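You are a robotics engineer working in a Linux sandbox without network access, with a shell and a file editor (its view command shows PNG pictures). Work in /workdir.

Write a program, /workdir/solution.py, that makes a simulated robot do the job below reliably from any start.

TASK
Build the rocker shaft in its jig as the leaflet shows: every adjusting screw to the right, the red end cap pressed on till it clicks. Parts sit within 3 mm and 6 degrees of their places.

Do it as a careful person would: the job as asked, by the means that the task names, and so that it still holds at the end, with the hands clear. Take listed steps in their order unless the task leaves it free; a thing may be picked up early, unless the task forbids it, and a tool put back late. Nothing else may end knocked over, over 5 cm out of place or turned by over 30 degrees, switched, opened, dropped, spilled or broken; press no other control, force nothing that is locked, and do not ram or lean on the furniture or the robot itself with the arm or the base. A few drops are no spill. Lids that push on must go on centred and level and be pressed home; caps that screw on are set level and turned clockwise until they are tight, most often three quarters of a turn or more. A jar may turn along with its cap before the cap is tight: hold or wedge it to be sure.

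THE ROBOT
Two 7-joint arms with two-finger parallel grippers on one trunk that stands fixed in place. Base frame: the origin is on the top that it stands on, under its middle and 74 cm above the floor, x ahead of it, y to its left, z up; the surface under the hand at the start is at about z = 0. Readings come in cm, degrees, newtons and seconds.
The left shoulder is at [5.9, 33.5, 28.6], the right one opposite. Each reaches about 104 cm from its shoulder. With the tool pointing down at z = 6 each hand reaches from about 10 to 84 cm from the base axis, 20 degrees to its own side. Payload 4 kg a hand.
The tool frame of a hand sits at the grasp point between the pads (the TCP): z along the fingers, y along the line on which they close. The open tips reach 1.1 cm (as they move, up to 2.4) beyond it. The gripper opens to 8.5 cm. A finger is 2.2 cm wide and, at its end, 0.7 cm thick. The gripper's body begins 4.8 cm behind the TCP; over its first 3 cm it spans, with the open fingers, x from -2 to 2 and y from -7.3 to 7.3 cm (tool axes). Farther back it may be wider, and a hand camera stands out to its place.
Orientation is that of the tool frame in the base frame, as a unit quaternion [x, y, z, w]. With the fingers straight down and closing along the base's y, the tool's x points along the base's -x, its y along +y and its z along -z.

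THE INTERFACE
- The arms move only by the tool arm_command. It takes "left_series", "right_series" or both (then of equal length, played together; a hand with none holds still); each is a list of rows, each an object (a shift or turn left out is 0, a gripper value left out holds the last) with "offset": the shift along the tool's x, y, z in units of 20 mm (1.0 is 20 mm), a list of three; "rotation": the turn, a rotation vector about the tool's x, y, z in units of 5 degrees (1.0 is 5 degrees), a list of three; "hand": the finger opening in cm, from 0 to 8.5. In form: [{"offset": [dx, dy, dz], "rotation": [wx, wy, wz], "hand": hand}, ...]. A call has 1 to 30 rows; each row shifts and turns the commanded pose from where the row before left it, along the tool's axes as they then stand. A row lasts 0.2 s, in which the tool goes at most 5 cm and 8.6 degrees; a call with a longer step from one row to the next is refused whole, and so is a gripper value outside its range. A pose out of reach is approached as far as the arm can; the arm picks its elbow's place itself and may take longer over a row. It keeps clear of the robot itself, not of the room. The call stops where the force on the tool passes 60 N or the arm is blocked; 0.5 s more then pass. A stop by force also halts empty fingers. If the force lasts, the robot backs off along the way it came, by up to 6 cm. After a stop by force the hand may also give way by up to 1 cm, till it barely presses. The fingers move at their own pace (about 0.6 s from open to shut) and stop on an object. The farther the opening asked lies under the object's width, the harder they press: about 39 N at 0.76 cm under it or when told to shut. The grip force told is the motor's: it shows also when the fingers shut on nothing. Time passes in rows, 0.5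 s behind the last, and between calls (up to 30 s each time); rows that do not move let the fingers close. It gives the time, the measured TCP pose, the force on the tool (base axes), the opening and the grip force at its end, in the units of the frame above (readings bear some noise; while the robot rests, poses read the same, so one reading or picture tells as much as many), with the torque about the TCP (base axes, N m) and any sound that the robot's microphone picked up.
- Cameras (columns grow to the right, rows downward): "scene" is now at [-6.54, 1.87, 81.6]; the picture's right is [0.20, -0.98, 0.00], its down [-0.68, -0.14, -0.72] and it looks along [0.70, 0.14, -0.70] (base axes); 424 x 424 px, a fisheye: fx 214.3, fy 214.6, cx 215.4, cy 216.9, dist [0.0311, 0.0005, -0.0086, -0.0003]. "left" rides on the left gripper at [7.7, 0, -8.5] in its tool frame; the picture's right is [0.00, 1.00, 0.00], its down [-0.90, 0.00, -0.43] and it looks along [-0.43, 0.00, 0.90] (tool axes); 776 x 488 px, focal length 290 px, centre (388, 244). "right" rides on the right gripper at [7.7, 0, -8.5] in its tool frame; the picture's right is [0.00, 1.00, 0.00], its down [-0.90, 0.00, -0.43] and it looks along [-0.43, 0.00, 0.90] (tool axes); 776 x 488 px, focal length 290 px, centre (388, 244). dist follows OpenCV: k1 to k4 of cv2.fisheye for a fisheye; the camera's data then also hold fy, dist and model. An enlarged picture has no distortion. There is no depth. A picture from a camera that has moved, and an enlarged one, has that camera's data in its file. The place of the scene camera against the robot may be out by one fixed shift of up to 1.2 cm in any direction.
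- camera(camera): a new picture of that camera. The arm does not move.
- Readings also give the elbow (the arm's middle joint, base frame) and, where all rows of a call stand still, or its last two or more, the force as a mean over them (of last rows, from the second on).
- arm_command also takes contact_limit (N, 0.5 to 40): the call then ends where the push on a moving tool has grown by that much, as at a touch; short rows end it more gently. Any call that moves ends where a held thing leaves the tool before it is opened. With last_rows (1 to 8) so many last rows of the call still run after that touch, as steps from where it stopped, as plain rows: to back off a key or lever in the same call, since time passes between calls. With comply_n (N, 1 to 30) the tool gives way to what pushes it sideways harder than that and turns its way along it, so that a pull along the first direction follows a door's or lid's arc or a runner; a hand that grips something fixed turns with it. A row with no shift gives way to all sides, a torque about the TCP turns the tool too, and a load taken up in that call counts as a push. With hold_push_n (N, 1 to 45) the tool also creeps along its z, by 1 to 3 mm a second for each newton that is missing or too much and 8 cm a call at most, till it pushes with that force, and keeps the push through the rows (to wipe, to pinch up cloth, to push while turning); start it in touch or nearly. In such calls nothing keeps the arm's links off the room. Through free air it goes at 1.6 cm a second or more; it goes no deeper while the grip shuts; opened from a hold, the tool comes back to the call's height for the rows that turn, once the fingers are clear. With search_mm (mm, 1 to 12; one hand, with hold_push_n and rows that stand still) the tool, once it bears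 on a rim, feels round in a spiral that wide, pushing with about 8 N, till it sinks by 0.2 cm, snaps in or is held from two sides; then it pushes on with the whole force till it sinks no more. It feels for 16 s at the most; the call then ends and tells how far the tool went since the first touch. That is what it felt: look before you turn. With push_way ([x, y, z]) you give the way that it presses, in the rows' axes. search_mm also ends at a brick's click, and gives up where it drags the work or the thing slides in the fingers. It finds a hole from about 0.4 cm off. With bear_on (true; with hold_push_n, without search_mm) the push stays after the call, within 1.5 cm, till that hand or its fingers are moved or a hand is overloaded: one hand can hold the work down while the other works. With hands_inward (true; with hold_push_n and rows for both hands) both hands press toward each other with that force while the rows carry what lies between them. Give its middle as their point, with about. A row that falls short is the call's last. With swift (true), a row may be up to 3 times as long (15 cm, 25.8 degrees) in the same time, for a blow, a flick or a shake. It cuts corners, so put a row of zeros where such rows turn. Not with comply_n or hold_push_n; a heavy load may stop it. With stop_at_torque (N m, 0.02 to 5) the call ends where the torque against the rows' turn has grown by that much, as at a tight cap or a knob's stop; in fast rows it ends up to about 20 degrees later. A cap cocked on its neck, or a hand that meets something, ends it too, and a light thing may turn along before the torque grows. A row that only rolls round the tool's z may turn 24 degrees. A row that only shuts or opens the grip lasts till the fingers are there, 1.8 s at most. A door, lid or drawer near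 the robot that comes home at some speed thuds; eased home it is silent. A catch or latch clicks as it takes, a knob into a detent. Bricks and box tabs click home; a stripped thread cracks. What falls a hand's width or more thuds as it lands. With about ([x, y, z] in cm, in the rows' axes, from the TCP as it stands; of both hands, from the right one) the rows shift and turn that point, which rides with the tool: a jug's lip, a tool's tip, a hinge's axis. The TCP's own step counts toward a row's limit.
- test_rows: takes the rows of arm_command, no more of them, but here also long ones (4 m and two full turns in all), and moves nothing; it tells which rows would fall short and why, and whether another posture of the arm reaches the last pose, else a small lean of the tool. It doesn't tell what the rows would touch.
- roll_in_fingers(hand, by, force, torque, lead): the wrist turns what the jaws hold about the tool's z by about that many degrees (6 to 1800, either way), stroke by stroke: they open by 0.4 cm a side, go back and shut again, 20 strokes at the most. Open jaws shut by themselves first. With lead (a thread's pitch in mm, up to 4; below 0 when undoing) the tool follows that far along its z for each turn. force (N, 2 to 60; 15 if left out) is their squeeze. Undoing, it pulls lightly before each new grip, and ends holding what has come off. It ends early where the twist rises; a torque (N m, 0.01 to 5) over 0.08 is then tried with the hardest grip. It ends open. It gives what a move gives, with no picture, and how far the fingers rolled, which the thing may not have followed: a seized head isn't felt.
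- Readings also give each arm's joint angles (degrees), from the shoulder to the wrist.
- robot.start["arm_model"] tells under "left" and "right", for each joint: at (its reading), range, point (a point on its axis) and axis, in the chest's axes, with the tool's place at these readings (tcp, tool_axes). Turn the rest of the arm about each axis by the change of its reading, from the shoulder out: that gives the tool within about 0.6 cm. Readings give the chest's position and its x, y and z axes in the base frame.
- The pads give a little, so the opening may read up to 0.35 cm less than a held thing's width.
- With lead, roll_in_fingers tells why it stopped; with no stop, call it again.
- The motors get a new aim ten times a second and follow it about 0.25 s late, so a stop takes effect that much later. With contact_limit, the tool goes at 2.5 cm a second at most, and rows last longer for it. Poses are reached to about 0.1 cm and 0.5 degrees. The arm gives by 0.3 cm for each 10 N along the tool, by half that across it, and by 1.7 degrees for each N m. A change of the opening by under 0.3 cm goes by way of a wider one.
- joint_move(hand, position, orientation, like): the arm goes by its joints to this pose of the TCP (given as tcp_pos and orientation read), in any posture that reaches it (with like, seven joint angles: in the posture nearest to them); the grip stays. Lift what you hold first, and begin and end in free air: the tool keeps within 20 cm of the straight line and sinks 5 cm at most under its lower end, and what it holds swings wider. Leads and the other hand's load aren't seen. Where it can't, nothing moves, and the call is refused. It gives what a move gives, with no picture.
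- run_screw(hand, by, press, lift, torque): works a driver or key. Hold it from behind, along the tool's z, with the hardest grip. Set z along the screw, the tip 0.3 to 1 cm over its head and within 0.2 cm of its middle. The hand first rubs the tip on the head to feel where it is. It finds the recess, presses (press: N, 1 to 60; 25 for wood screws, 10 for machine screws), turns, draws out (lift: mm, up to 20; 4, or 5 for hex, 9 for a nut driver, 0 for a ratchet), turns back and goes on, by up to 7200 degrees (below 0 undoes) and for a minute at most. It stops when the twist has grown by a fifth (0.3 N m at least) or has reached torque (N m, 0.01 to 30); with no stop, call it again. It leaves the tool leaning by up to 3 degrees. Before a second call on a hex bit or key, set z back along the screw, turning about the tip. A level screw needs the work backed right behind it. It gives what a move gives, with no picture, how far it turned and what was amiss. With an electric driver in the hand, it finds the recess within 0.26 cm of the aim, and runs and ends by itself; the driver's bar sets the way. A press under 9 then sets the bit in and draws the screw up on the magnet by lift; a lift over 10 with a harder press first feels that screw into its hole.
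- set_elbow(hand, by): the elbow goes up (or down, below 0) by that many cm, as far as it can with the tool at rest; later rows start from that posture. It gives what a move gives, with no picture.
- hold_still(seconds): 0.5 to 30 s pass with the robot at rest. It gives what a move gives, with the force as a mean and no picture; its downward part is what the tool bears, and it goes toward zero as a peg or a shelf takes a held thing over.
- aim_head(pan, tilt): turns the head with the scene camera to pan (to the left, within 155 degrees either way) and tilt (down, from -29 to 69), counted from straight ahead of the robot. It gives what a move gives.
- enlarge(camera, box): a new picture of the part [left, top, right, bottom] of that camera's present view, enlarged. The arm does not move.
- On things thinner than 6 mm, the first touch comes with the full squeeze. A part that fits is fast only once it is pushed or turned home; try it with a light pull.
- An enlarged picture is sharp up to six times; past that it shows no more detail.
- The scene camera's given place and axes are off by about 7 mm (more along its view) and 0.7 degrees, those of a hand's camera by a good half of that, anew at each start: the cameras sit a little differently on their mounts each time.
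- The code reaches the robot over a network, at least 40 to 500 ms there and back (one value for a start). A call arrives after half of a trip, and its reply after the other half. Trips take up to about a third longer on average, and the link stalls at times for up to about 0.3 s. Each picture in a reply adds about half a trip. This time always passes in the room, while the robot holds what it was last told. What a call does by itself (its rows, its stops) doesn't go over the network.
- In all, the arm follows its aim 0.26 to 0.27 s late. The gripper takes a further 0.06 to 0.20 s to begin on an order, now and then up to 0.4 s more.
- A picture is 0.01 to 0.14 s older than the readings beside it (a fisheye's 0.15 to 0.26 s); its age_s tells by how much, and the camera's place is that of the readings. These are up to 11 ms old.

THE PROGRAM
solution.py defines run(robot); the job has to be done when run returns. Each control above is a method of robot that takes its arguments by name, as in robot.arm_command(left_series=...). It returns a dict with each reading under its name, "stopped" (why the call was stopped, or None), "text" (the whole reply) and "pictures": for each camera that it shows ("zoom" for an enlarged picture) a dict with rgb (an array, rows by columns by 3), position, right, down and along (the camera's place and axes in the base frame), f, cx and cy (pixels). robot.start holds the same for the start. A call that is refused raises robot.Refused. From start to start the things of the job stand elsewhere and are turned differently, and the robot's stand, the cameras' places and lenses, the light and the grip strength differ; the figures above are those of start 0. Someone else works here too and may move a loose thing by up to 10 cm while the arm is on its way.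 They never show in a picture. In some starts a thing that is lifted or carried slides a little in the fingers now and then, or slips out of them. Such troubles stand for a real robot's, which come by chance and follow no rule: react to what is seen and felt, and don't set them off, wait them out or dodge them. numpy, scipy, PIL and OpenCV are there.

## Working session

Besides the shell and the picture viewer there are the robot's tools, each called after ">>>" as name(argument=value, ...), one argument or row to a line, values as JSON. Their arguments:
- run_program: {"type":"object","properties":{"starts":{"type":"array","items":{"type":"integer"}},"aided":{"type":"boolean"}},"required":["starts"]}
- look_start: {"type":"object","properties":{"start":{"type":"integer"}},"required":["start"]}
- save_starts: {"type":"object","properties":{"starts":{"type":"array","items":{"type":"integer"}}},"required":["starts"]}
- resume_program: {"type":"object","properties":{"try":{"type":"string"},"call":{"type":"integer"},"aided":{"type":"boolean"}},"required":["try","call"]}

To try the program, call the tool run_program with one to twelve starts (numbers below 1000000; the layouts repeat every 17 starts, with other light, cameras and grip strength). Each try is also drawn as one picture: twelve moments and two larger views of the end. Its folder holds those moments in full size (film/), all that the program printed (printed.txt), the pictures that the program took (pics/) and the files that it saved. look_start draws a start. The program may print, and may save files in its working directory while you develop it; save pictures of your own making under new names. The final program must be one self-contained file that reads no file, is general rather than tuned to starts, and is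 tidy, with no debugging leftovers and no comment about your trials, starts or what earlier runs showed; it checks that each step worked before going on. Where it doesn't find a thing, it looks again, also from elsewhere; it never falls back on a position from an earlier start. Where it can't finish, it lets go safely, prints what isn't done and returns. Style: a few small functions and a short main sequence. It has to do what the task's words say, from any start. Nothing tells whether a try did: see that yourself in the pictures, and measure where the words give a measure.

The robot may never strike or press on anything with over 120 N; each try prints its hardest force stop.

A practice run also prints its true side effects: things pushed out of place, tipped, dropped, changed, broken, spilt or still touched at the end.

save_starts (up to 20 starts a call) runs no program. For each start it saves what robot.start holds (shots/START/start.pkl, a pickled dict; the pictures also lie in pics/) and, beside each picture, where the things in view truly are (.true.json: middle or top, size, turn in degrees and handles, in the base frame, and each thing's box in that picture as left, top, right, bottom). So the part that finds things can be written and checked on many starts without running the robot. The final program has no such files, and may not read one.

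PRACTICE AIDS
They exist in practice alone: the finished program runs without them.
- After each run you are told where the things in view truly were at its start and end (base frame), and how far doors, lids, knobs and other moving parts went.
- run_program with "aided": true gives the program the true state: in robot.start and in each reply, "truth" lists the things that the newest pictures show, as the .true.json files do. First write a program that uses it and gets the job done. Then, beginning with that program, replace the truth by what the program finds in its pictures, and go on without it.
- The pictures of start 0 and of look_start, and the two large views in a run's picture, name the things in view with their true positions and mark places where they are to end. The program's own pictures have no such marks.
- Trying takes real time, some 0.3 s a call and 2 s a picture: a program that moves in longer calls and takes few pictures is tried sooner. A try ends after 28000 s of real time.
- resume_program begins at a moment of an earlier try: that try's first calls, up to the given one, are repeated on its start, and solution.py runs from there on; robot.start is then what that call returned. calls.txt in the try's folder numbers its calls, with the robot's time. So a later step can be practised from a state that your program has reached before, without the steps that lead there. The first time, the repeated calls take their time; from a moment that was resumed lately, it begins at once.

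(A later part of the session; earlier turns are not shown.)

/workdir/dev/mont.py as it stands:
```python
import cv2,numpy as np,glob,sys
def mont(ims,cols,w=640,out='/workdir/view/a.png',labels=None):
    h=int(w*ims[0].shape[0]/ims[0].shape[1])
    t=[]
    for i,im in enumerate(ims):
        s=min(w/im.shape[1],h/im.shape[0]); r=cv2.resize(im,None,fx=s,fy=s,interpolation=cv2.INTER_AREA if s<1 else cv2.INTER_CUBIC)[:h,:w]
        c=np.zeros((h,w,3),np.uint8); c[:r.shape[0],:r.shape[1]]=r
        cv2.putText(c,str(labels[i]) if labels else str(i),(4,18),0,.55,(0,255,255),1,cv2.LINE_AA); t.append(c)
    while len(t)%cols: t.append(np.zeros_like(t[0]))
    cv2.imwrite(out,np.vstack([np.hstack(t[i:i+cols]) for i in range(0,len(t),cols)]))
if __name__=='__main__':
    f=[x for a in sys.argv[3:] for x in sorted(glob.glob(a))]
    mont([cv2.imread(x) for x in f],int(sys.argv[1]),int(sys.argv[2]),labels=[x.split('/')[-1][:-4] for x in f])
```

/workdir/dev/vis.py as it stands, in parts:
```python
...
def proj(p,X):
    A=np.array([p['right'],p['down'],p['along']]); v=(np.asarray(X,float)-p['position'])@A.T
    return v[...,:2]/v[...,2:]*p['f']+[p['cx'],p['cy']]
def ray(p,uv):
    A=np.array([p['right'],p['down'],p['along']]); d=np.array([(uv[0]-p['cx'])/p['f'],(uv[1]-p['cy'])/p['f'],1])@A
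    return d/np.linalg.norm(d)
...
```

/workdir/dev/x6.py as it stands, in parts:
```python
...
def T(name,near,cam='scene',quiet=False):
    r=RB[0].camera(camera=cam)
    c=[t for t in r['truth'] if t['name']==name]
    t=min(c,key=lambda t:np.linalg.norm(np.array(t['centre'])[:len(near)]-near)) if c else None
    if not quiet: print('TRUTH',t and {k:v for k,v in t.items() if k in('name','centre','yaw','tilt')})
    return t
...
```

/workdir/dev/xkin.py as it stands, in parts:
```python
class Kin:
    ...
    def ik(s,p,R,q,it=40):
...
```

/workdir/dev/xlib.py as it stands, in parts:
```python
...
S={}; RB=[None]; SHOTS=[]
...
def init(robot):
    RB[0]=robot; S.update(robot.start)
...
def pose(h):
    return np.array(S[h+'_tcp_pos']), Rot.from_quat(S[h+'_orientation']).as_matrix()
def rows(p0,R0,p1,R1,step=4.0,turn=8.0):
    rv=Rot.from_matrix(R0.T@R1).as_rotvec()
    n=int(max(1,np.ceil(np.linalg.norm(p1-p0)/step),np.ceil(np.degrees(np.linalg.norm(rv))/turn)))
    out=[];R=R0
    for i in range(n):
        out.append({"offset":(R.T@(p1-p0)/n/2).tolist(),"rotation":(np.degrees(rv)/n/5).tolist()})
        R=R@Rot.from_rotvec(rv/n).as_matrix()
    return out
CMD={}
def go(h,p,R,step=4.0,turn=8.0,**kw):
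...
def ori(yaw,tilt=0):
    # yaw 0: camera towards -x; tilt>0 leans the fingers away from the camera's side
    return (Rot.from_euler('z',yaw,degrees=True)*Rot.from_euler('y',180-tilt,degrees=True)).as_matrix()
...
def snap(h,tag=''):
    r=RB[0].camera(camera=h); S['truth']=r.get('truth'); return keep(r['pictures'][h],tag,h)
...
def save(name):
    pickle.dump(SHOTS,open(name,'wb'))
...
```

```bash
cd /workdir; ls -l --time-style=full-iso runs/011_start0 runs/011_start17 runs/011_start34| head -40; cat > dev/x7.py <<'E'
LOG=[]
def mv(h,p,R,**kw):
    p0,R0=CMD.get(h) or pose(h); q0=S[h+'_joint angles']; t=S['time_s']
    go(h,p,R,**kw); LOG.append((h,p0,R0,np.array(p,float),R,q0,S[h+'_joint angles'],S[h+'_elbow'])); print('   q',S[h+'_joint angles'],S[h+'_elbow'],round(S['time_s']-t,1))
def test(h,way):
    p0,R0=CMD.get(h) or pose(h); rs=[]
    for p,R in way:
        p=np.array(p,float); rs+=rows(p0,R0,p,R,400,170); p0,R0=p,R
    t=time.time(); r=RB[0].test_rows(**{h+'_series':rs}); print('TEST',h,[np.array(w[0]) for w in way],round(time.time()-t,2),{k:v for k,v in r.items() if k not in('pictures','text')})
def run(robot):
    init(robot)
    mv('right',[30,-45,38],ori(0))
    mv('left',[35,20,36],ori(0))
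    mv('left',[35,10,30],ori(90))
    mv('left',[35,10,30],ori(180))
    mv('left',[25,10,30],ori(180,40)); snap('left','mast')
    mv('left',[30,5,30],ori(180,60)); snap('left','mast')
    mv('left',[30,5,35],ori(180,0))
    mv('left',[10,20,35],ori(90,0))
    mv('left',[30,10,35],ori(0,0))
    mv('left',[25,10,35],ori(0,-35)); snap('left','mast')
    mv('left',[25,10,35],ori(0,-60)); snap('left','mast')
    mv('left',[25,10,35],ori(45,-45)); snap('left','mast')
    mv('left',[10,16,35],ori(90,-30)); snap('left','mast')
    mv('left',[8,16,35],ori(90,-50)); snap('left','mast')
    mv('left',[30,10,35],ori(90,0))
    for h,s in (('left',1),('right',-1)):
      for x,y in [(12.3,22.7),(3.2,10.2),(1,19.2),(-6.4,11.6),(7.6,19.9),(17.5,27.8),(11,5.8),(12.3,-22.7),(17.5,-27.8),(7.6,-19.9)]:
        if h=='right' and (x,y) not in [(12.3,-22.7),(17.5,-27.8),(7.6,-19.9)]: continue
        R=ori(90) if h=='left' else ori(0)
        test(h,[([x,y*s,25],R),([x,y*s,10],R),([x,y*s,3],R)])
    mv('left',[30,10,35],ori(90,40)); mv('left',[30,10,35],ori(180,40)); mv('left',[30,10,35],ori(270,40)); mv('left',[30,10,35],ori(270,0))
    mv('left',[50,30,35],ori(180,0)); mv('left',[30,-10,35],ori(180,0)); mv('left',[20,45,40],ori(180,0))
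    mv('right',[30,-5,30],ori(0)); mv('right',[30,-5,30],ori(90));mv('right',[20,15,30],ori(90)); mv('right',[20,-20,30],ori(45,30)); mv('right',[30,-5,30],ori(0))
    pickle.dump((LOG,robot.start['arm_model'],robot.start['chest position']),open('x7log.pkl','wb'))
    save('x7.pkl')
E
cat dev/xlib.py dev/xkin.py dev/x7.py > solution.py
```

```text
runs/011_start0:
total 47808
-rw-r--r-- 1 agent agent     6196 1970-01-01 00:00:00.000000000 +0000 calls.txt
drwxr-xr-x 2 agent agent     4096 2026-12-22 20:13:40.555346576 +0000 film
-rw-r--r-- 1 agent agent  1037731 1970-01-01 00:00:00.000000000 +0000 film.png
drwxr-xr-x 2 agent agent    12288 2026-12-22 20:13:15.532990188 +0000 pics
-rw-r--r-- 1 agent agent    24164 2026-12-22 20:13:15.547345380 +0000 printed.txt
-rw-r--r-- 1 agent agent     8753 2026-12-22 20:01:36.846226105 +0000 solution.py
-rw-r--r-- 1 agent agent 47849289 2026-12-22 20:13:15.615345384 +0000 x6.pkl

runs/011_start17:
total 47820
-rw-r--r-- 1 agent agent     6197 1970-01-01 00:00:00.000000000 +0000 calls.txt
drwxr-xr-x 2 agent agent     4096 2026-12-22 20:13:45.519346813 +0000 film
-rw-r--r-- 1 agent agent  1042234 1970-01-01 00:00:00.000000000 +0000 film.png
drwxr-xr-x 2 agent agent    12288 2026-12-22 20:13:12.405997918 +0000 pics
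-rw-r--r-- 1 agent agent    24965 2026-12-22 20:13:12.427345231 +0000 printed.txt
-rw-r--r-- 1 agent agent     8753 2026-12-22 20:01:36.358001567 +0000 solution.py
-rw-r--r-- 1 agent agent 47851036 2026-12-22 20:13:12.491345234 +0000 x6.pkl

runs/011_start34:
total 18916
-rw-r--r-- 1 agent agent     2369 1970-01-01 00:00:00.000000000 +0000 calls.txt
drwxr-xr-x 2 agent agent     4096 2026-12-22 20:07:49.047329772 +0000 film
-rw-r--r-- 1 agent agent  1098547 1970-01-01 00:00:00.000000000 +0000 film.png
drwxr-xr-x 2 agent agent     4096 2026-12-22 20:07:13.363938225 +0000 pics
-rw-r--r-- 1 agent agent     9395 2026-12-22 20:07:14.975328143 +0000 printed.txt
-rw-r--r-- 1 agent agent     8753 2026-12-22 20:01:38.772921986 +0000 solution.py
-rw-r--r-- 1 agent agent 18228353 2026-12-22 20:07:15.015328145 +0000 x6.pkl
```

>>> run_program(
  starts=[0],
  aided=true,
)

```text
start 0: the program ran to its end; ended at 72 s after 47 calls; force stops 0; side effects: none; picture: runs/012_start0/film.png
truly, at the start (base frame, cm): rocker shaft middle [49.6, 12.1, 9.1], turned -109.0 degrees; thrust washer middle [36.8, -16.6, 1.8], turned -107.0 degrees; inlet rocker middle [20.8, 23.2, 0.8], turned -66.0 degrees; rocker pedestal middle [34.6, 28.9, 1.0], turned -77.0 degrees; exhaust rocker middle [23.4, -17.8, 0.8], turned -171.0 degrees; spacer tube middle [51.5, 21.0, 1.1], turned -46.0 degrees; inlet rocker middle [38.6, 19.3, 0.8], turned -9.0 degrees; rocker pedestal middle [15.1, 2.6, 1.0], turned -104.0 degrees; exhaust rocker middle [12.3, -22.7, 0.8], turned -101.0 degrees; thrust washer middle [35.2, -21.9, 1.8], turned -107.0 degrees; end cap middle [30.1, -8.8, 0.7], turned -115.0 degrees; shaft holder middle [49.6, 12.1, 1.5], turned -109.0 degrees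; leaflet middle [55.4, -19.6, 13.3], turned -89.0 degrees; washer holder middle [36.0, -19.3, 1.1], turned -107.0 degrees
truly, at the end (base frame, cm): rocker shaft middle [49.6, 12.1, 9.1], turned -109.0 degrees; thrust washer middle [36.8, -16.6, 1.8], turned -107.0 degrees; inlet rocker middle [20.8, 23.2, 0.8], turned -66.0 degrees; rocker pedestal middle [34.6, 28.9, 1.0], turned -77.0 degrees; exhaust rocker middle [23.4, -17.8, 0.8], turned -171.0 degrees; spacer tube middle [51.5, 21.0, 1.1], turned -46.0 degrees; inlet rocker middle [38.6, 19.3, 0.8], turned -9.0 degrees; rocker pedestal middle [15.1, 2.6, 1.0], turned -104.0 degrees; exhaust rocker middle [12.3, -22.7, 0.8], turned -101.0 degrees; thrust washer middle [35.2, -21.9, 1.8], turned -107.0 degrees; end cap middle [30.1, -8.8, 0.7], turned -115.0 degrees; leaflet middle [55.4, -19.6, 13.3], turned -89.0 degrees; washer holder middle [36.0, -19.3, 1.1], turned -107.0 degrees; shaft holder middle [49.6, 12.1, 1.5], turned -109.0 degrees
 -104.0, 'tilt': 0, 'foot_top_z': [0.0, 2.0]}, {'name': 'exhaust rocker', 'centre': [12.3, -22.7, 0.8], 'size': [7.1, 3.2, 1.6], 'yaw': -101.0, 'tilt': 0, 'foot_top_z': [0.0, 1.6]}, {'name': 'thrust washer', 'centre': [35.2, -21.9, 1.8], 'size': [2.7, 2.7, 0.4], 'yaw': -107.0, 'tilt': 0, 'foot_top_z': [1.6, 2.0]}, {'name': 'end cap', 'centre': [30.1, -8.8, 0.7], 'size': [2.6, 2.6, 1.4], 'yaw': -115.0, 'tilt': 0, 'foot_top_z': [0.0, 1.4]}, {'name': 'shaft holder', 'centre': [49.6, 12.1, 1.5], 'size': [8.4, 8.4, 3.0], 'yaw': -109.0, 'tilt': 0, 'foot_top_z': [0.0, 3.0]}]}
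go left [30. 10. 35.]  [ 0.06 -0.13  0.09] [-0.28  0.23 -0.07] [0.5, -0.5, -0.3] 
   q [38.1, 31.4, -38.5, 76.2, 29.0, 117.5, 15.2] [23.36, 20.21, 64.68] 5.3
go left [30. 10. 35.]  [0.06 0.03 0.  ] [38.24  0.6  45.81] [0.5, -0.2, -0.1] 
   q [63.2, 31.6, 24.3, 70.6, 1.5, 117.4, 22.1] [16.76, 13.52, 64.4] 2.3
go left [30. 10. 35.]  [-0.04  0.08  0.05] [ 93.65   1.17 114.02] [0.7, 1.0, 0.2] 
   q [60.0, 30.7, 19.7, 70.7, 1.8, 117.2, 18.1] [17.43, 14.61, 64.59] 1.0
go left [30. 10. 35.]  [-0.08  0.    0.11] [ -1.19   0.76 147.38] [-0.4, 0.6, 0.7] 
   q [61.2, 1.6, 18.3, 96.8, -0.5, 80.6, 14.5] [7.15, 31.96, 70.59] 2.0
go left [50. 30. 35.]  [-26.28 -47.8    0.43] [  0.77   1.08 147.47] [-0.6, -0.4, -0.1] 
   q [70.2, 31.5, -1.5, 55.0, 1.3, 92.7, 76.0] [14.09, 12.77, 64.38] 3.1
go left [ 30. -10.  35.]  [-10.93  36.93  -0.08] [  0.61   1.38 147.25] [-0.1, -0.2, -0.1] 
   q [56.1, -27.0, 15.4, 116.8, 6.8, 88.2, 104.9] [-4.09, 48.86, 66.33] 3.4
go left [20. 45. 40.]  [ 31.06 -52.45  -0.07] [  1.23   1.38 147.47] [0.2, 1.1, -0.4] 
   q [41.9, 50.3, -0.2, 10.3, 0.4, 118.0, 105.7] [30.34, 11.63, 55.24] 4.3
go right [30. -5. 30.]  [ 0.08 -0.02  0.04] [ 0.11  0.   -0.11] [1.1, -0.3, -1.1] 
   q [81.4, 10.2, 38.7, 98.5, -6.6, 73.7, 138.8] [7.85, -25.24, 69.86] 3.1
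go right [30. -5. 30.]  [ 0.06 -0.02  0.01] [-0.   -0.16 -0.  ] [-0.9, -0.3, -0.9] 
   q [-4.5, 41.3, -96.8, 96.1, 40.9, 89.7, 175.4] [33.01, -36.36, 60.65] 4.4
go right [20. 15. 30.]  [  9.2  -18.51  -0.01] [ 0.08  0.08 -0.  ] [1.0, 0.0, 0.2] 
   q [-0.6, 42.2, -96.4, 95.0, 41.9, 90.7, 172.5] [33.69, -34.33, 60.26] 1.0
go right [ 20. -20.  30.]  [  9.01 -18.61  -0.31] [-0.26  0.02  0.01] [-1.1, 0.2, 0.0] 
   q [-80.6, 77.9, -153.0, 125.4, 46.4, 98.6, 158.1] [11.1, -73.66, 37.81] 2.7
go right [30. -5. 30.]  [  9.29 -18.46   0.14] [ 0.   -0.11  0.11] [0.3, 0.3, 0.3] 
   q [-41.3, 40.3, -100.2, 99.5, 39.6, 89.2, 117.3] [25.43, -51.8, 61.41] 2.3
```

```bash
cd /workdir; cut -c1-420 runs/012_start0/printed.txt; python3 dev/mont.py 3 600 'runs/012_start0/pics/*left.png'
```

```text
go right [ 30. -45.  38.]  [ 0.52 -0.02 -0.6 ] [-0.34  0.   -0.11] [-0.2, 0.2, 1.0] 
   q [63.4, -24.2, 60.4, 100.7, 20.6, 91.7, 175.5] [-0.72, -48.59, 67.12] 3.2
go left [35. 20. 36.]  [-0.06  0.21 -0.23] [-0.   -0.23 -0.11] [0.1, 0.2, -0.1] 
   q [-18.4, 2.1, -43.2, 95.6, 1.5, 82.6, 154.9] [6.99, 34.23, 70.58] 1.4
go left [35. 10. 30.]  [-0.03 -0.08  0.  ] [ 0.16  0.   -0.16] [-0.5, 0.8, -0.6] 
   q [7.5, 12.7, -38.0, 96.4, 8.2, 73.6, 42.8] [14.8, 32.34, 69.68] 3.2
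go left [35. 10. 30.]  [0.08 0.   0.  ] [-0.23 -0.11 -0.  ] [0.4, 0.6, -0.4] 
   q [18.4, 10.9, -23.7, 96.8, 4.4, 73.2, -42.9] [13.82, 31.12, 69.7] 3.2
go left [25. 10. 30.]  [-0.06  0.04  0.13] [0.04 0.12 0.11] [0.2, -0.2, -0.5] 
   q [12.7, 25.8, -26.3, 91.1, -13.3, 97.2, -37.6] [23.74, 29.38, 66.47] 2.0
go left [30.  5. 30.]  [0.12 0.02 0.05] [ 0.1   0.1  -0.06] [0.7, -0.9, -0.5] 
   q [16.4, 47.2, -25.2, 69.3, -19.3, 113.9, -42.4] [35.81, 24.98, 57.34] 1.8
go left [30.  5. 35.]  [0.09 0.06 0.  ] [-0.11  0.   -0.  ] [-0.1, 0.1, 0.1] 
   q [28.2, 9.2, -24.9, 89.4, 3.9, 82.1, -53.3] [12.02, 30.6, 70.25] 2.8
go left [10. 20. 35.]  [-0.07 -0.03 -0.11] [0.32 0.   0.16] [0.3, -0.3, 0.1] 
   q [39.3, -26.9, -15.6, 116.3, -6.8, 89.6, 36.9] [-8.28, 45.71, 66.16] 3.1
go left [30. 10. 35.]  [-0.05 -0.14 -0.07] [0.23 0.23 0.23] [0.1, -1.1, -0.1] 
   q [48.7, 2.9, 5.5, 95.7, -0.6, 81.4, 137.1] [8.04, 31.55, 70.54] 3.2
go left [25. 10. 35.]  [-0.04  0.01 -0.08] [ 0.03  0.02 -0.11] [-0.2, -0.4, -1.3] 
   q [37.7, 17.9, 8.1, 87.6, -19.6, 105.4, 150.5] [16.74, 25.37, 68.37] 1.8
go left [25. 10. 35.]  [-0.06 -0.02  0.04] [-0.1   0.   -0.06] [0.5, -0.1, -1.0] 
   q [21.3, 33.3, -8.8, 82.2, -24.7, 117.4, 148.3] [27.75, 25.1, 63.72] 2.1
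go left [25. 10. 35.]  [0.03 0.03 0.02] [ 0.05  0.01 -0.29] [-0.1, 0.1, 0.3] 
   q [9.7, 9.4, -2.8, 105.5, -36.2, 92.6, 129.6] [12.8, 32.51, 70.2] 2.3
go left [10. 16. 35.]  [ 0.2   0.13 -0.28] [ 0.16 -0.08 -0.29] [0.1, -0.1, -0.9] 
   q [-1.1, -40.3, -3.2, 128.6, -32.0, 90.6, 87.7] [-21.36, 33.13, 60.63] 2.4
go left [ 8. 16. 35.]  [ 0.03  0.02 -0.06] [0.08 0.01 0.22] [0.1, 0.2, 1.2] 
   q [5.1, -44.1, 20.4, 140.4, -35.3, 90.8, 101.3] [-22.86, 36.09, 59.03] 1.7
go left [30. 10. 35.]  [ 0.02 -0.14  0.13] [0.   0.16 0.16] [0.5, -0.2, -0.2] 
   q [3.4, 5.5, -44.0, 94.2, 3.7, 81.7, 42.3] [9.77, 33.63, 70.49] 2.9
TEST left [array([12.3, 22.7, 25. ]), array([12.3, 22.7, 10. ]), array([12.3, 22.7,  3. ])] 1.04 {'stopped': None, 'left hand would fall short': 'row 2, 3 (row 2: joint 4 at its end (1 is at the shoulder); short by 8.0 cm and 0.0 degrees; no clear posture reaches the last pose from here; it does with the tool turned by [0.0, 30.0, 0.0] degrees about the base axes)', 'truth': [{'name': 'rocker shaft', 'centre': [49.6,
TEST left [array([ 3.2, 10.2, 25. ]), array([ 3.2, 10.2, 10. ]), array([ 3.2, 10.2,  3. ])] 0.57 {'stopped': None, 'every row is in reach': '', 'truth': [{'name': 'rocker shaft', 'centre': [49.6, 12.1, 9.1], 'size': [2.4, 2.4, 17.2], 'yaw': -109.0, 'tilt': 0, 'foot_top_z': [0.5, 17.7]}, {'name': 'thrust washer', 'centre': [36.8, -16.6, 1.8], 'size': [2.7, 2.7, 0.4], 'yaw': -107.0, 'tilt': 0, 'foot_top_z': [1.6, 2.0]}
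TEST left [array([ 1. , 19.2, 25. ]), array([ 1. , 19.2, 10. ]), array([ 1. , 19.2,  3. ])] 1.95 {'stopped': None, 'left hand would fall short': 'row 2, 3 (row 2: joint 4 at its end (1 is at the shoulder); short by 6.2 cm and 0.0 degrees; no clear posture reaches the last pose from here; it does with the tool turned by [0.0, -30.0, 0.0] degrees about the base axes)', 'truth': [{'name': 'rocker shaft', 'centre': [49.6
TEST left [array([-6.4, 11.6, 25. ]), array([-6.4, 11.6, 10. ]), array([-6.4, 11.6,  3. ])] 1.44 {'stopped': None, 'left hand would fall short': "row 1, 2, 3 (row 1: the arm would meet the robot's body; short by 1.7 cm and 0.0 degrees; another posture of the arm reaches the last pose)", 'truth': [{'name': 'rocker shaft', 'centre': [49.6, 12.1, 9.1], 'size': [2.4, 2.4, 17.2], 'yaw': -109.0, 'tilt': 0, 'foot_top_z': [0
TEST left [array([ 7.6, 19.9, 25. ]), array([ 7.6, 19.9, 10. ]), array([ 7.6, 19.9,  3. ])] 0.98 {'stopped': None, 'left hand would fall short': 'row 2, 3 (row 2: joint 4 at its end (1 is at the shoulder); short by 7.2 cm and 0.0 degrees; no clear posture reaches the last pose from here; it does with the tool turned by [21.0, 21.0, 0.0] degrees about the base axes)', 'truth': [{'name': 'rocker shaft', 'centre': [49.6
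TEST left [array([17.5, 27.8, 25. ]), array([17.5, 27.8, 10. ]), array([17.5, 27.8,  3. ])] 0.9 {'stopped': None, 'left hand would fall short': 'row 2, 3 (row 2: joint 4 at its end (1 is at the shoulder); short by 7.9 cm and 0.0 degrees; no clear posture reaches the last pose from here; it does with the tool turned by [0.0, 30.0, 0.0] degrees about the base axes)', 'truth': [{'name': 'rocker shaft', 'centre': [49.6, 
TEST left [array([11. ,  5.8, 25. ]), array([11. ,  5.8, 10. ]), array([11. ,  5.8,  3. ])] 0.52 {'stopped': None, 'every row is in reach': '', 'truth': [{'name': 'rocker shaft', 'centre': [49.6, 12.1, 9.1], 'size': [2.4, 2.4, 17.2], 'yaw': -109.0, 'tilt': 0, 'foot_top_z': [0.5, 17.7]}, {'name': 'thrust washer', 'centre': [36.8, -16.6, 1.8], 'size': [2.7, 2.7, 0.4], 'yaw': -107.0, 'tilt': 0, 'foot_top_z': [1.6, 2.0]}
TEST left [array([ 12.3, -22.7,  25. ]), array([ 12.3, -22.7,  10. ]), array([ 12.3, -22.7,   3. ])] 1.37 {'stopped': None, 'left hand would fall short': 'row 2, 3 (row 2: the arm would meet the other arm; short by 13.4 cm and 0.0 degrees; no clear posture reaches the last pose from here; it does with the tool turned by [-15.0, 0.0, 0.0] degrees about the base axes)', 'truth': [{'name': 'rocker shaft', 'centre': [49.
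TEST left [array([ 17.5, -27.8,  25. ]), array([ 17.5, -27.8,  10. ]), array([ 17.5, -27.8,   3. ])] 1.51 {'stopped': None, 'left hand would fall short': 'row 2, 3 (row 2: the arm would meet the other arm; short by 8.3 cm and 0.0 degrees; another posture of the arm reaches the last pose)', 'truth': [{'name': 'rocker shaft', 'centre': [49.6, 12.1, 9.1], 'size': [2.4, 2.4, 17.2], 'yaw': -109.0, 'tilt': 0, 'foot_top_z':
TEST left [array([  7.6, -19.9,  25. ]), array([  7.6, -19.9,  10. ]), array([  7.6, -19.9,   3. ])] 1.35 {'stopped': None, 'left hand would fall short': 'row 2, 3 (row 2: the arm would meet the other arm; short by 14.7 cm and 0.0 degrees; no clear posture reaches the last pose from here; it does with the tool turned by [-11.0, -11.0, 0.0] degrees about the base axes)', 'truth': [{'name': 'rocker shaft', 'centre': [4
TEST right [array([12.3, 22.7, 25. ]), array([12.3, 22.7, 10. ]), array([12.3, 22.7,  3. ])] 1.5 {'stopped': None, 'right hand would fall short': 'row 1, 2, 3 (row 1: the arm would meet the other arm; short by 0.3 cm and 0.0 degrees; another posture of the arm reaches the last pose)', 'truth': [{'name': 'rocker shaft', 'centre': [49.6, 12.1, 9.1], 'size': [2.4, 2.4, 17.2], 'yaw': -109.0, 'tilt': 0, 'foot_top_z': [0.5
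TEST right [array([17.5, 27.8, 25. ]), array([17.5, 27.8, 10. ]), array([17.5, 27.8,  3. ])] 1.6 {'stopped': None, 'right hand would fall short': 'row 1, 2, 3 (row 1: the arm would meet the other arm; short by 26.3 cm and 0.0 degrees; no clear posture reaches the last pose from here; it does with the tool turned by [0.0, 15.0, 0.0] degrees about the base axes)', 'truth': [{'name': 'rocker shaft', 'centre': [49.6, 12.
TEST right [array([ 7.6, 19.9, 25. ]), array([ 7.6, 19.9, 10. ]), array([ 7.6, 19.9,  3. ])] 1.06 {'stopped': None, 'right hand would fall short': 'row 1, 2 (row 1: the arm would meet the other arm; short by 1.3 cm and 0.0 degrees; another posture of the arm reaches the last pose)', 'truth': [{'name': 'rocker shaft', 'centre': [49.6, 12.1, 9.1], 'size': [2.4, 2.4, 17.2], 'yaw': -109.0, 'tilt': 0, 'foot_top_z': [0.5, 
go left [30. 10. 35.]  [ 0.06 -0.13  0.09] [-0.28  0.23 -0.07] [0.5, -0.5, -0.3] 
   q [38.1, 31.4, -38.5, 76.2, 29.0, 117.5, 15.2] [23.36, 20.21, 64.68] 5.3
go left [30. 10. 35.]  [0.06 0.03 0.  ] [38.24  0.6  45.81] [0.5, -0.2, -0.1] 
   q [63.2, 31.6, 24.3, 70.6, 1.5, 117.4, 22.1] [16.76, 13.52, 64.4] 2.3
go left [30. 10. 35.]  [-0.04  0.08  0.05] [ 93.65   1.17 114.02] [0.7, 1.0, 0.2] 
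   q [60.0, 30.7, 19.7, 70.7, 1.8, 117.2, 18.1] [17.43, 14.61, 64.59] 1.0
go left [30. 10. 35.]  [-0.08  0.    0.11] [ -1.19   0.76 147.38] [-0.4, 0.6, 0.7] 
   q [61.2, 1.6, 18.3, 96.8, -0.5, 80.6, 14.5] [7.15, 31.96, 70.59] 2.0
go left [50. 30. 35.]  [-26.28 -47.8    0.43] [  0.77   1.08 147.47] [-0.6, -0.4, -0.1] 
   q [70.2, 31.5, -1.5, 55.0, 1.3, 92.7, 76.0] [14.09, 12.77, 64.38] 3.1
go left [ 30. -10.  35.]  [-10.93  36.93  -0.08] [  0.61   1.38 147.25] [-0.1, -0.2, -0.1] 
   q [56.1, -27.0, 15.4, 116.8, 6.8, 88.2, 104.9] [-4.09, 48.86, 66.33] 3.4
go left [20. 45. 40.]  [ 31.06 -52.45  -0.07] [  1.23   1.38 147.47] [0.2, 1.1, -0.4] 
   q [41.9, 50.3, -0.2, 10.3, 0.4, 118.0, 105.7] [30.34, 11.63, 55.24] 4.3
go right [30. -5. 30.]  [ 0.08 -0.02  0.04] [ 0.11  0.   -0.11] [1.1, -0.3, -1.1] 
   q [81.4, 10.2, 38.7, 98.5, -6.6, 73.7, 138.8] [7.85, -25.24, 69.86] 3.1
go right [30. -5. 30.]  [ 0.06 -0.02  0.01] [-0.   -0.16 -0.  ] [-0.9, -0.3, -0.9] 
   q [-4.5, 41.3, -96.8, 96.1, 40.9, 89.7, 175.4] [33.01, -36.36, 60.65] 4.4
go right [20. 15. 30.]  [  9.2  -18.51  -0.01] [ 0.08  0.08 -0.  ] [1.0, 0.0, 0.2] 
   q [-0.6, 42.2, -96.4, 95.0, 41.9, 90.7, 172.5] [33.69, -34.33, 60.26] 1.0
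go right [ 20. -20.  30.]  [  9.01 -18.61  -0.31] [-0.26  0.02  0.01] [-1.1, 0.2, 0.0] 
   q [-80.6, 77.9, -153.0, 125.4, 46.4, 98.6, 158.1] [11.1, -73.66, 37.81] 2.7
go right [30. -5. 30.]  [  9.29 -18.46   0.14] [ 0.   -0.11  0.11] [0.3, 0.3, 0.3] 
   q [-41.3, 40.3, -100.2, 99.5, 39.6, 89.2, 117.3] [25.43, -51.8, 61.41] 2.3
```

```bash
cd /workdir; ls runs/012_start0 runs/012_start0/pics
```

```text
runs/012_start0:
calls.txt
film
film.png
pics
printed.txt
solution.py
x7.pkl
x7log.pkl

runs/012_start0/pics:
000_left.json
000_left.png
000_right.json
000_right.png
000_scene.json
000_scene.png
008_left.json
008_left.png
010_left.json
010_left.png
016_left.json
016_left.png
019_left.json
019_left.png
021_left.json
021_left.png
024_left.json
024_left.png
026_left.json
026_left.png
```

View /workdir/view/a.png

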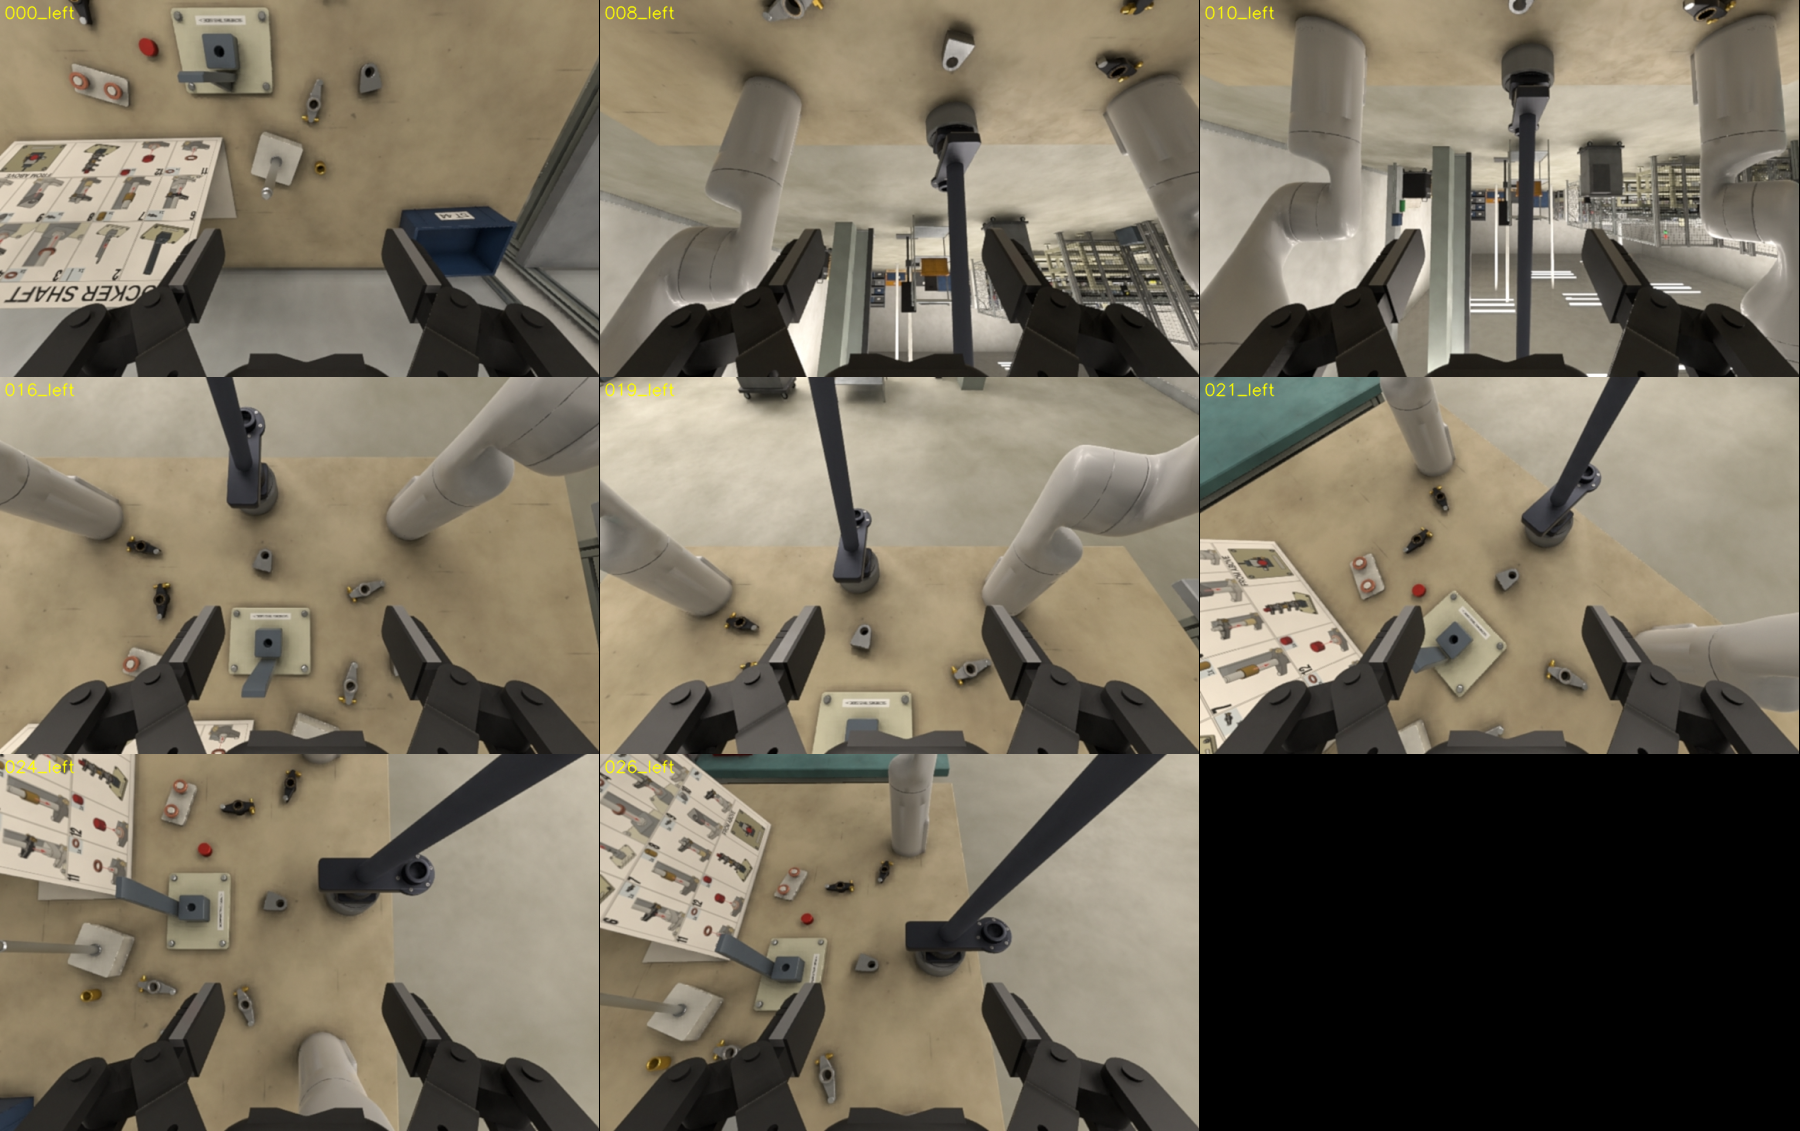

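```bash
cd /workdir; cat > dev/v3.py <<'E'
from vis import *
D=pickle.load(open('/workdir/runs/012_start0/x7.pkl','rb'))
def tri(obs):
    A=np.zeros((3,3));b=np.zeros(3)
    for i,uv in obs:
        d=ray(D[i],uv); M=np.eye(3)-np.outer(d,d); A+=M;b+=M@D[i]['position']
    return np.linalg.solve(A,b)
k=776/600
def P(x,y): return np.array([x%600,y%377])*k
print('pole foot',tri([(5,P(368,874)),(6,P(953,933)),(4,P(1553,516)),(2,P(243,470))]))
print('front corner',tri([(5,P(321,889)),(6,P(907,948)),(4,P(1540,535)),(2,P(258,505))]))
print('back knob',tri([(5,P(418,871)),(6,P(995,931)),(4,P(1590,475)),(2,P(252,419))]))
ims=[]
for p in D[1:7]:
    im=p['rgb'][...,::-1].copy()
    def line(X,c=(0,255,0)): cv2.polylines(im,[proj(p,np.array(X,float)).astype(np.int32)],False,c,1)
    t=np.linspace(0,6.3,30)
    for z in(0,4): line(np.c_[5*np.cos(t),5*np.sin(t),0*t+z])
    for z in (14,16): line([(5.5,2.5,z),(5.5,-2.5,z),(-10,-2.5,z),(-10,2.5,z),(5.5,2.5,z)],(0,255,255))
    line([(-1.3-(z-16)*.135,0,z) for z in range(16,40)],(0,0,255))
    for s in(1,-1):
        for z in(0,16): line(np.c_[5.9+4.6*np.cos(t),s*33.5+4.6*np.sin(t),0*t+z],(255,0,0))
    ims.append(im)
mont(ims,3,640)
E
python3 dev/v3.py
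cat > dev/k1.py <<'E'
import sys; sys.path.insert(0,'/workdir/dev')
exec(open('/workdir/dev/xlib.py').read()); exec(open('/workdir/dev/xkin.py').read())
L,am,cp=pickle.load(open('/workdir/runs/012_start0/x7log.pkl','rb'))
print(am['left'])
K={h:Kin({'arm_model':am,'chest position':cp},h) for h in('left','right')}
for h,p0,R0,p1,R1,q0,q1,el in L[:17]+L[23:25]:
    q=np.radians(q0); rv=Rot.from_matrix(R0.T@R1).as_rotvec()
    for s in np.linspace(0,1,21)[1:]:
        q,e,P=K[h].ik(p0+(p1-p0)*s,R0@Rot.from_rotvec(rv*s).as_matrix(),q,it=3)
    print(h,np.array(q1).round(),np.degrees(q[0]).round(),np.array(el).round(),P[0,3].round())
E
python3 dev/k1.py
```

```text
pole foot [-1.645 -1.113  6.751]
front corner [ 6.851  2.369 10.208]
back knob [-7.026  1.236 13.821]
{'at': [-8.31, 16.53, -43.75, 80.55, 11.35, 87.42, 145.22], 'range': [[-175.0, 175.0], [-126.0, 126.0], [-175.0, 175.0], [2.0, 145.0], [-175.0, 175.0], [-117.0, 117.0], [-175.0, 175.0]], 'point': [[6.0, 33.0, -12.83], [5.92, 33.53, 0.0], [11.75, 35.03, 20.17], [17.32, 35.38, 40.47], [34.08, 22.99, 39.65], [42.76, 16.94, 39.17], [42.75, 16.93, 22.42]], 'axis': [[0.0, 0.0, -1.0], [-0.1445, 0.9895, 0.0], [0.2815, 0.0411, 0.9587], [0.5516, 0.8106, -0.1967], [0.8208, -0.5694, -0.0452], [0.57, 0.8216, 0.0], [-0.0002, 0.0001, -1.0]], 'slides': [False, False, False, False, False, False, False], 'tcp': [42.75, 16.93, 8.22], 'tool_axes': [[-1.0, -0.0004, 0.0002], [-0.0004, 1.0, 0.0001], [-0.0002, 0.0001, -1.0]]}
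right [ 63. -24.  60. 101.  21.  92. 176.] [ -12.   -7.   13.   99.    1.   87. -155.] [ -1. -49.  67.] [  1. -33.  70.]
left [-18.   2. -43.  96.   2.  83. 155.] [-18.   2. -43.  95.   2.  83. 154.] [ 7. 34. 71.] [ 7. 34. 71.]
left [  8.  13. -38.  96.   8.  74.  43.] [  7.  13. -39.  96.   8.  74.  43.] [15. 32. 70.] [15. 33. 70.]
left [ 18.  11. -24.  97.   4.  73. -43.] [ 18.  11. -24.  97.   5.  73. -43.] [14. 31. 70.] [14. 31. 70.]
left [ 13.  26. -26.  91. -13.  97. -38.] [ 14.  26. -25.  91. -14.  97. -37.] [24. 29. 66.] [24. 29. 67.]
left [ 16.  47. -25.  69. -19. 114. -42.] [ 16.  47. -26.  70. -19. 114. -43.] [36. 25. 57.] [36. 25. 57.]
left [ 28.   9. -25.  89.   4.  82. -53.] [ 28.   9. -26.  89.   4.  82. -54.] [12. 31. 70.] [12. 30. 70.]
left [ 39. -27. -16. 116.  -7.  90.  37.] [ 39. -27. -15. 116.  -7.  90.  37.] [-8. 46. 66.] [-8. 45. 66.]
left [ 49.   3.   6.  96.  -1.  81. 137.] [ 50.   3.   7.  96.  -0.  81. 137.] [ 8. 32. 71.] [ 8. 32. 71.]
left [ 38.  18.   8.  88. -20. 105. 150.] [ 38.  18.   9.  88. -20. 106. 151.] [17. 25. 68.] [17. 25. 69.]
left [ 21.  33.  -9.  82. -25. 117. 148.] [ 31.  33.   7.  83. -27. 120. 156.] [28. 25. 64.] [26. 22. 64.]
left [ 10.   9.  -3. 106. -36.  93. 130.] [ 14.   9.   2. 106. -37.  93. 131.] [13. 33. 70.] [13. 32. 70.]
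left [ -1. -40.  -3. 129. -32.  91.  88.] [ -2. -41.  -4. 128. -32.  92.  88.] [-21.  33.  61.] [-21.  33.  61.]
left [  5. -44.  20. 140. -35.  91. 101.] [  6. -44.  20. 140. -35.  91. 100.] [-23.  36.  59.] [-23.  36.  59.]
left [  3.   6. -44.  94.   4.  82.  42.] [  1.   6. -47.  94.   4.  82.  42.] [10. 34. 70.] [10. 34. 71.]
left [ 38.  31. -38.  76.  29. 118.  15.] [ 37.  32. -41.  77.  30. 118.  14.] [23. 20. 65.] [24. 20. 65.]
left [ 63.  32.  24.  71.   2. 117.  22.] [ 18.  28. -16.  76. -15. 110. -35.] [17. 14. 64.] [25. 27. 66.]
right [ -4.  41. -97.  96.  41.  90. 175.] [  72.    9.   27.   98.   -4.   73. -134.] [ 33. -36.  61.] [  9. -26.  70.]
right [ -1.  42. -96.  95.  42.  91. 172.] [ 40.  46. -77.  71.  45.  94. 163.] [ 34. -34.  60.] [ 30. -15.  58.]
```

View /workdir/view/a.png

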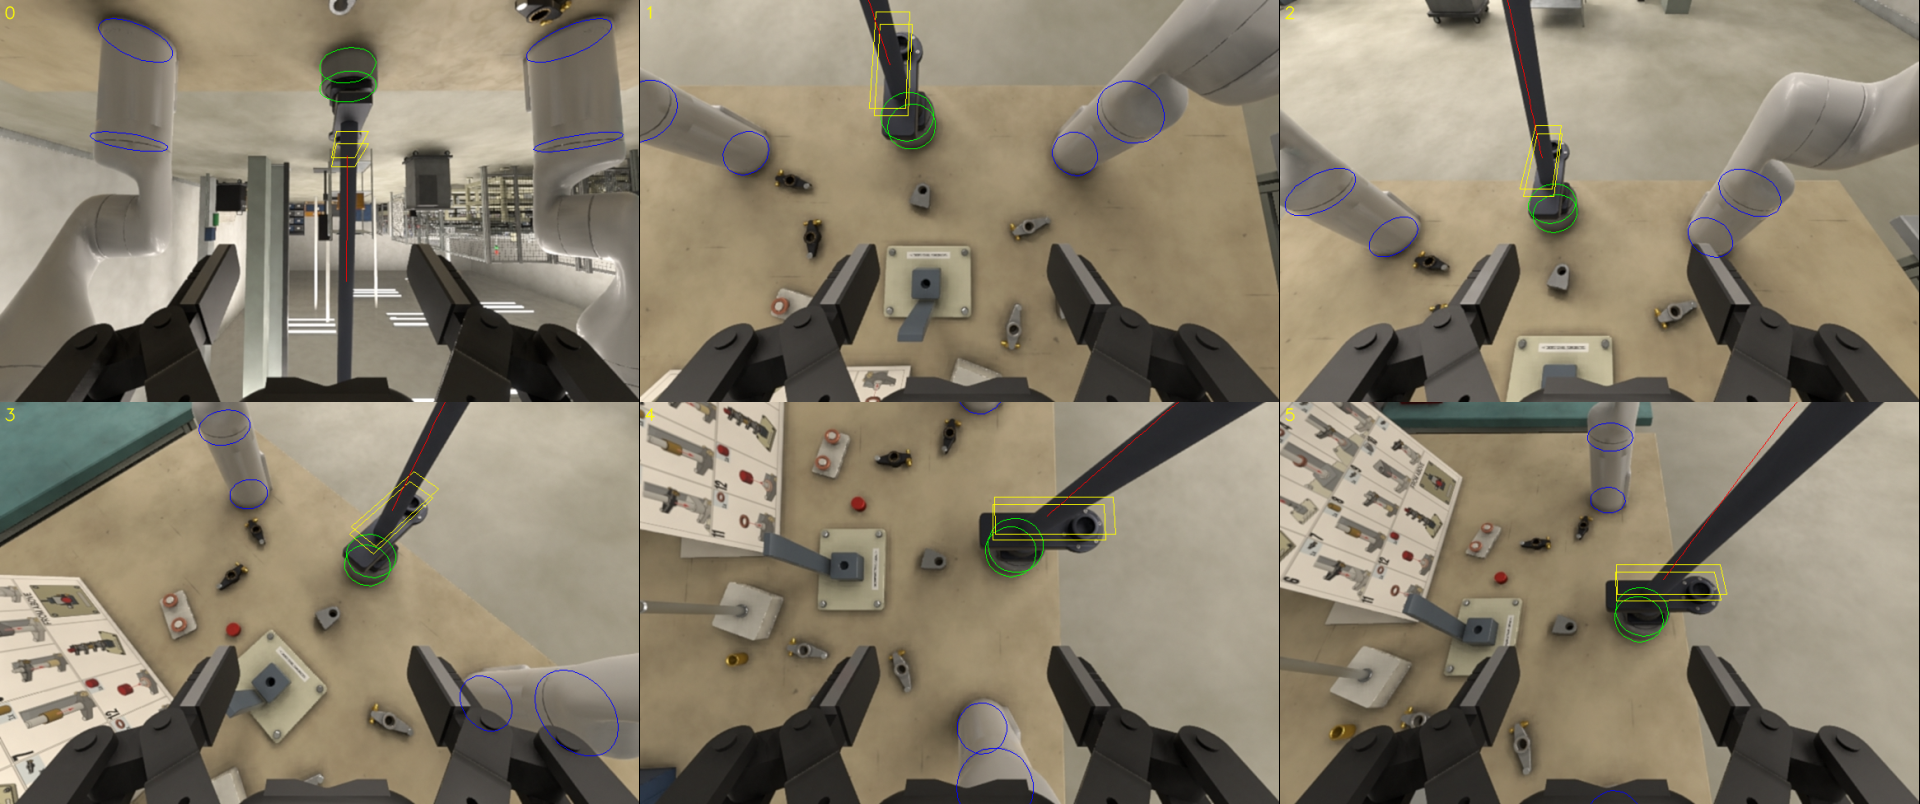

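```bash
cd /workdir; cat > dev/v4.py <<'E'
from vis import *
D=pickle.load(open(f'/workdir/runs/011_start{sys.argv[1]}/x6.pkl','rb'))
sel=[p for p in D if any(p['tag'].startswith(k) for k in sys.argv[2:])]
mont([p['rgb'][...,::-1] for p in sel],4,480,labels=[p['tag'] for p in sel])
E
python3 dev/v4.py 0 above spigot shaftheld; cp view/a.png view/b.png;  python3 dev/v4.py 0 after
cat > dev/v5.py <<'E'
from vis import *
D=pickle.load(open('/workdir/runs/012_start0/x7.pkl','rb'))
k=776/640
def P(x,y): return np.array([x%640,y%402])*k
obs=[(2,P(866,2),P(900,100)),(5,P(1199,404),P(1047,520)),(6,P(1858,404),P(1665,583)),(4,P(455,404),P(385,535)),(1,P(345,370),P(347,130))]
for z in(12,30,50):
    A=[];b=[]
    for i,a,c in obs:
        n=np.cross(ray(D[i],a),ray(D[i],c)); n/=np.linalg.norm(n); A.append(n[:2]); b.append(n@D[i]['position']-n[2]*z)
    print(z,np.linalg.lstsq(np.array(A),b,rcond=None)[:2])
E
python3 dev/v5.py
```

```text
12 (array([-0.622,  0.243]), array([0.466]))
30 (array([-5.48 , -0.276]), array([1.57]))
50 (array([-10.877,  -0.853]), array([4.63]))
```

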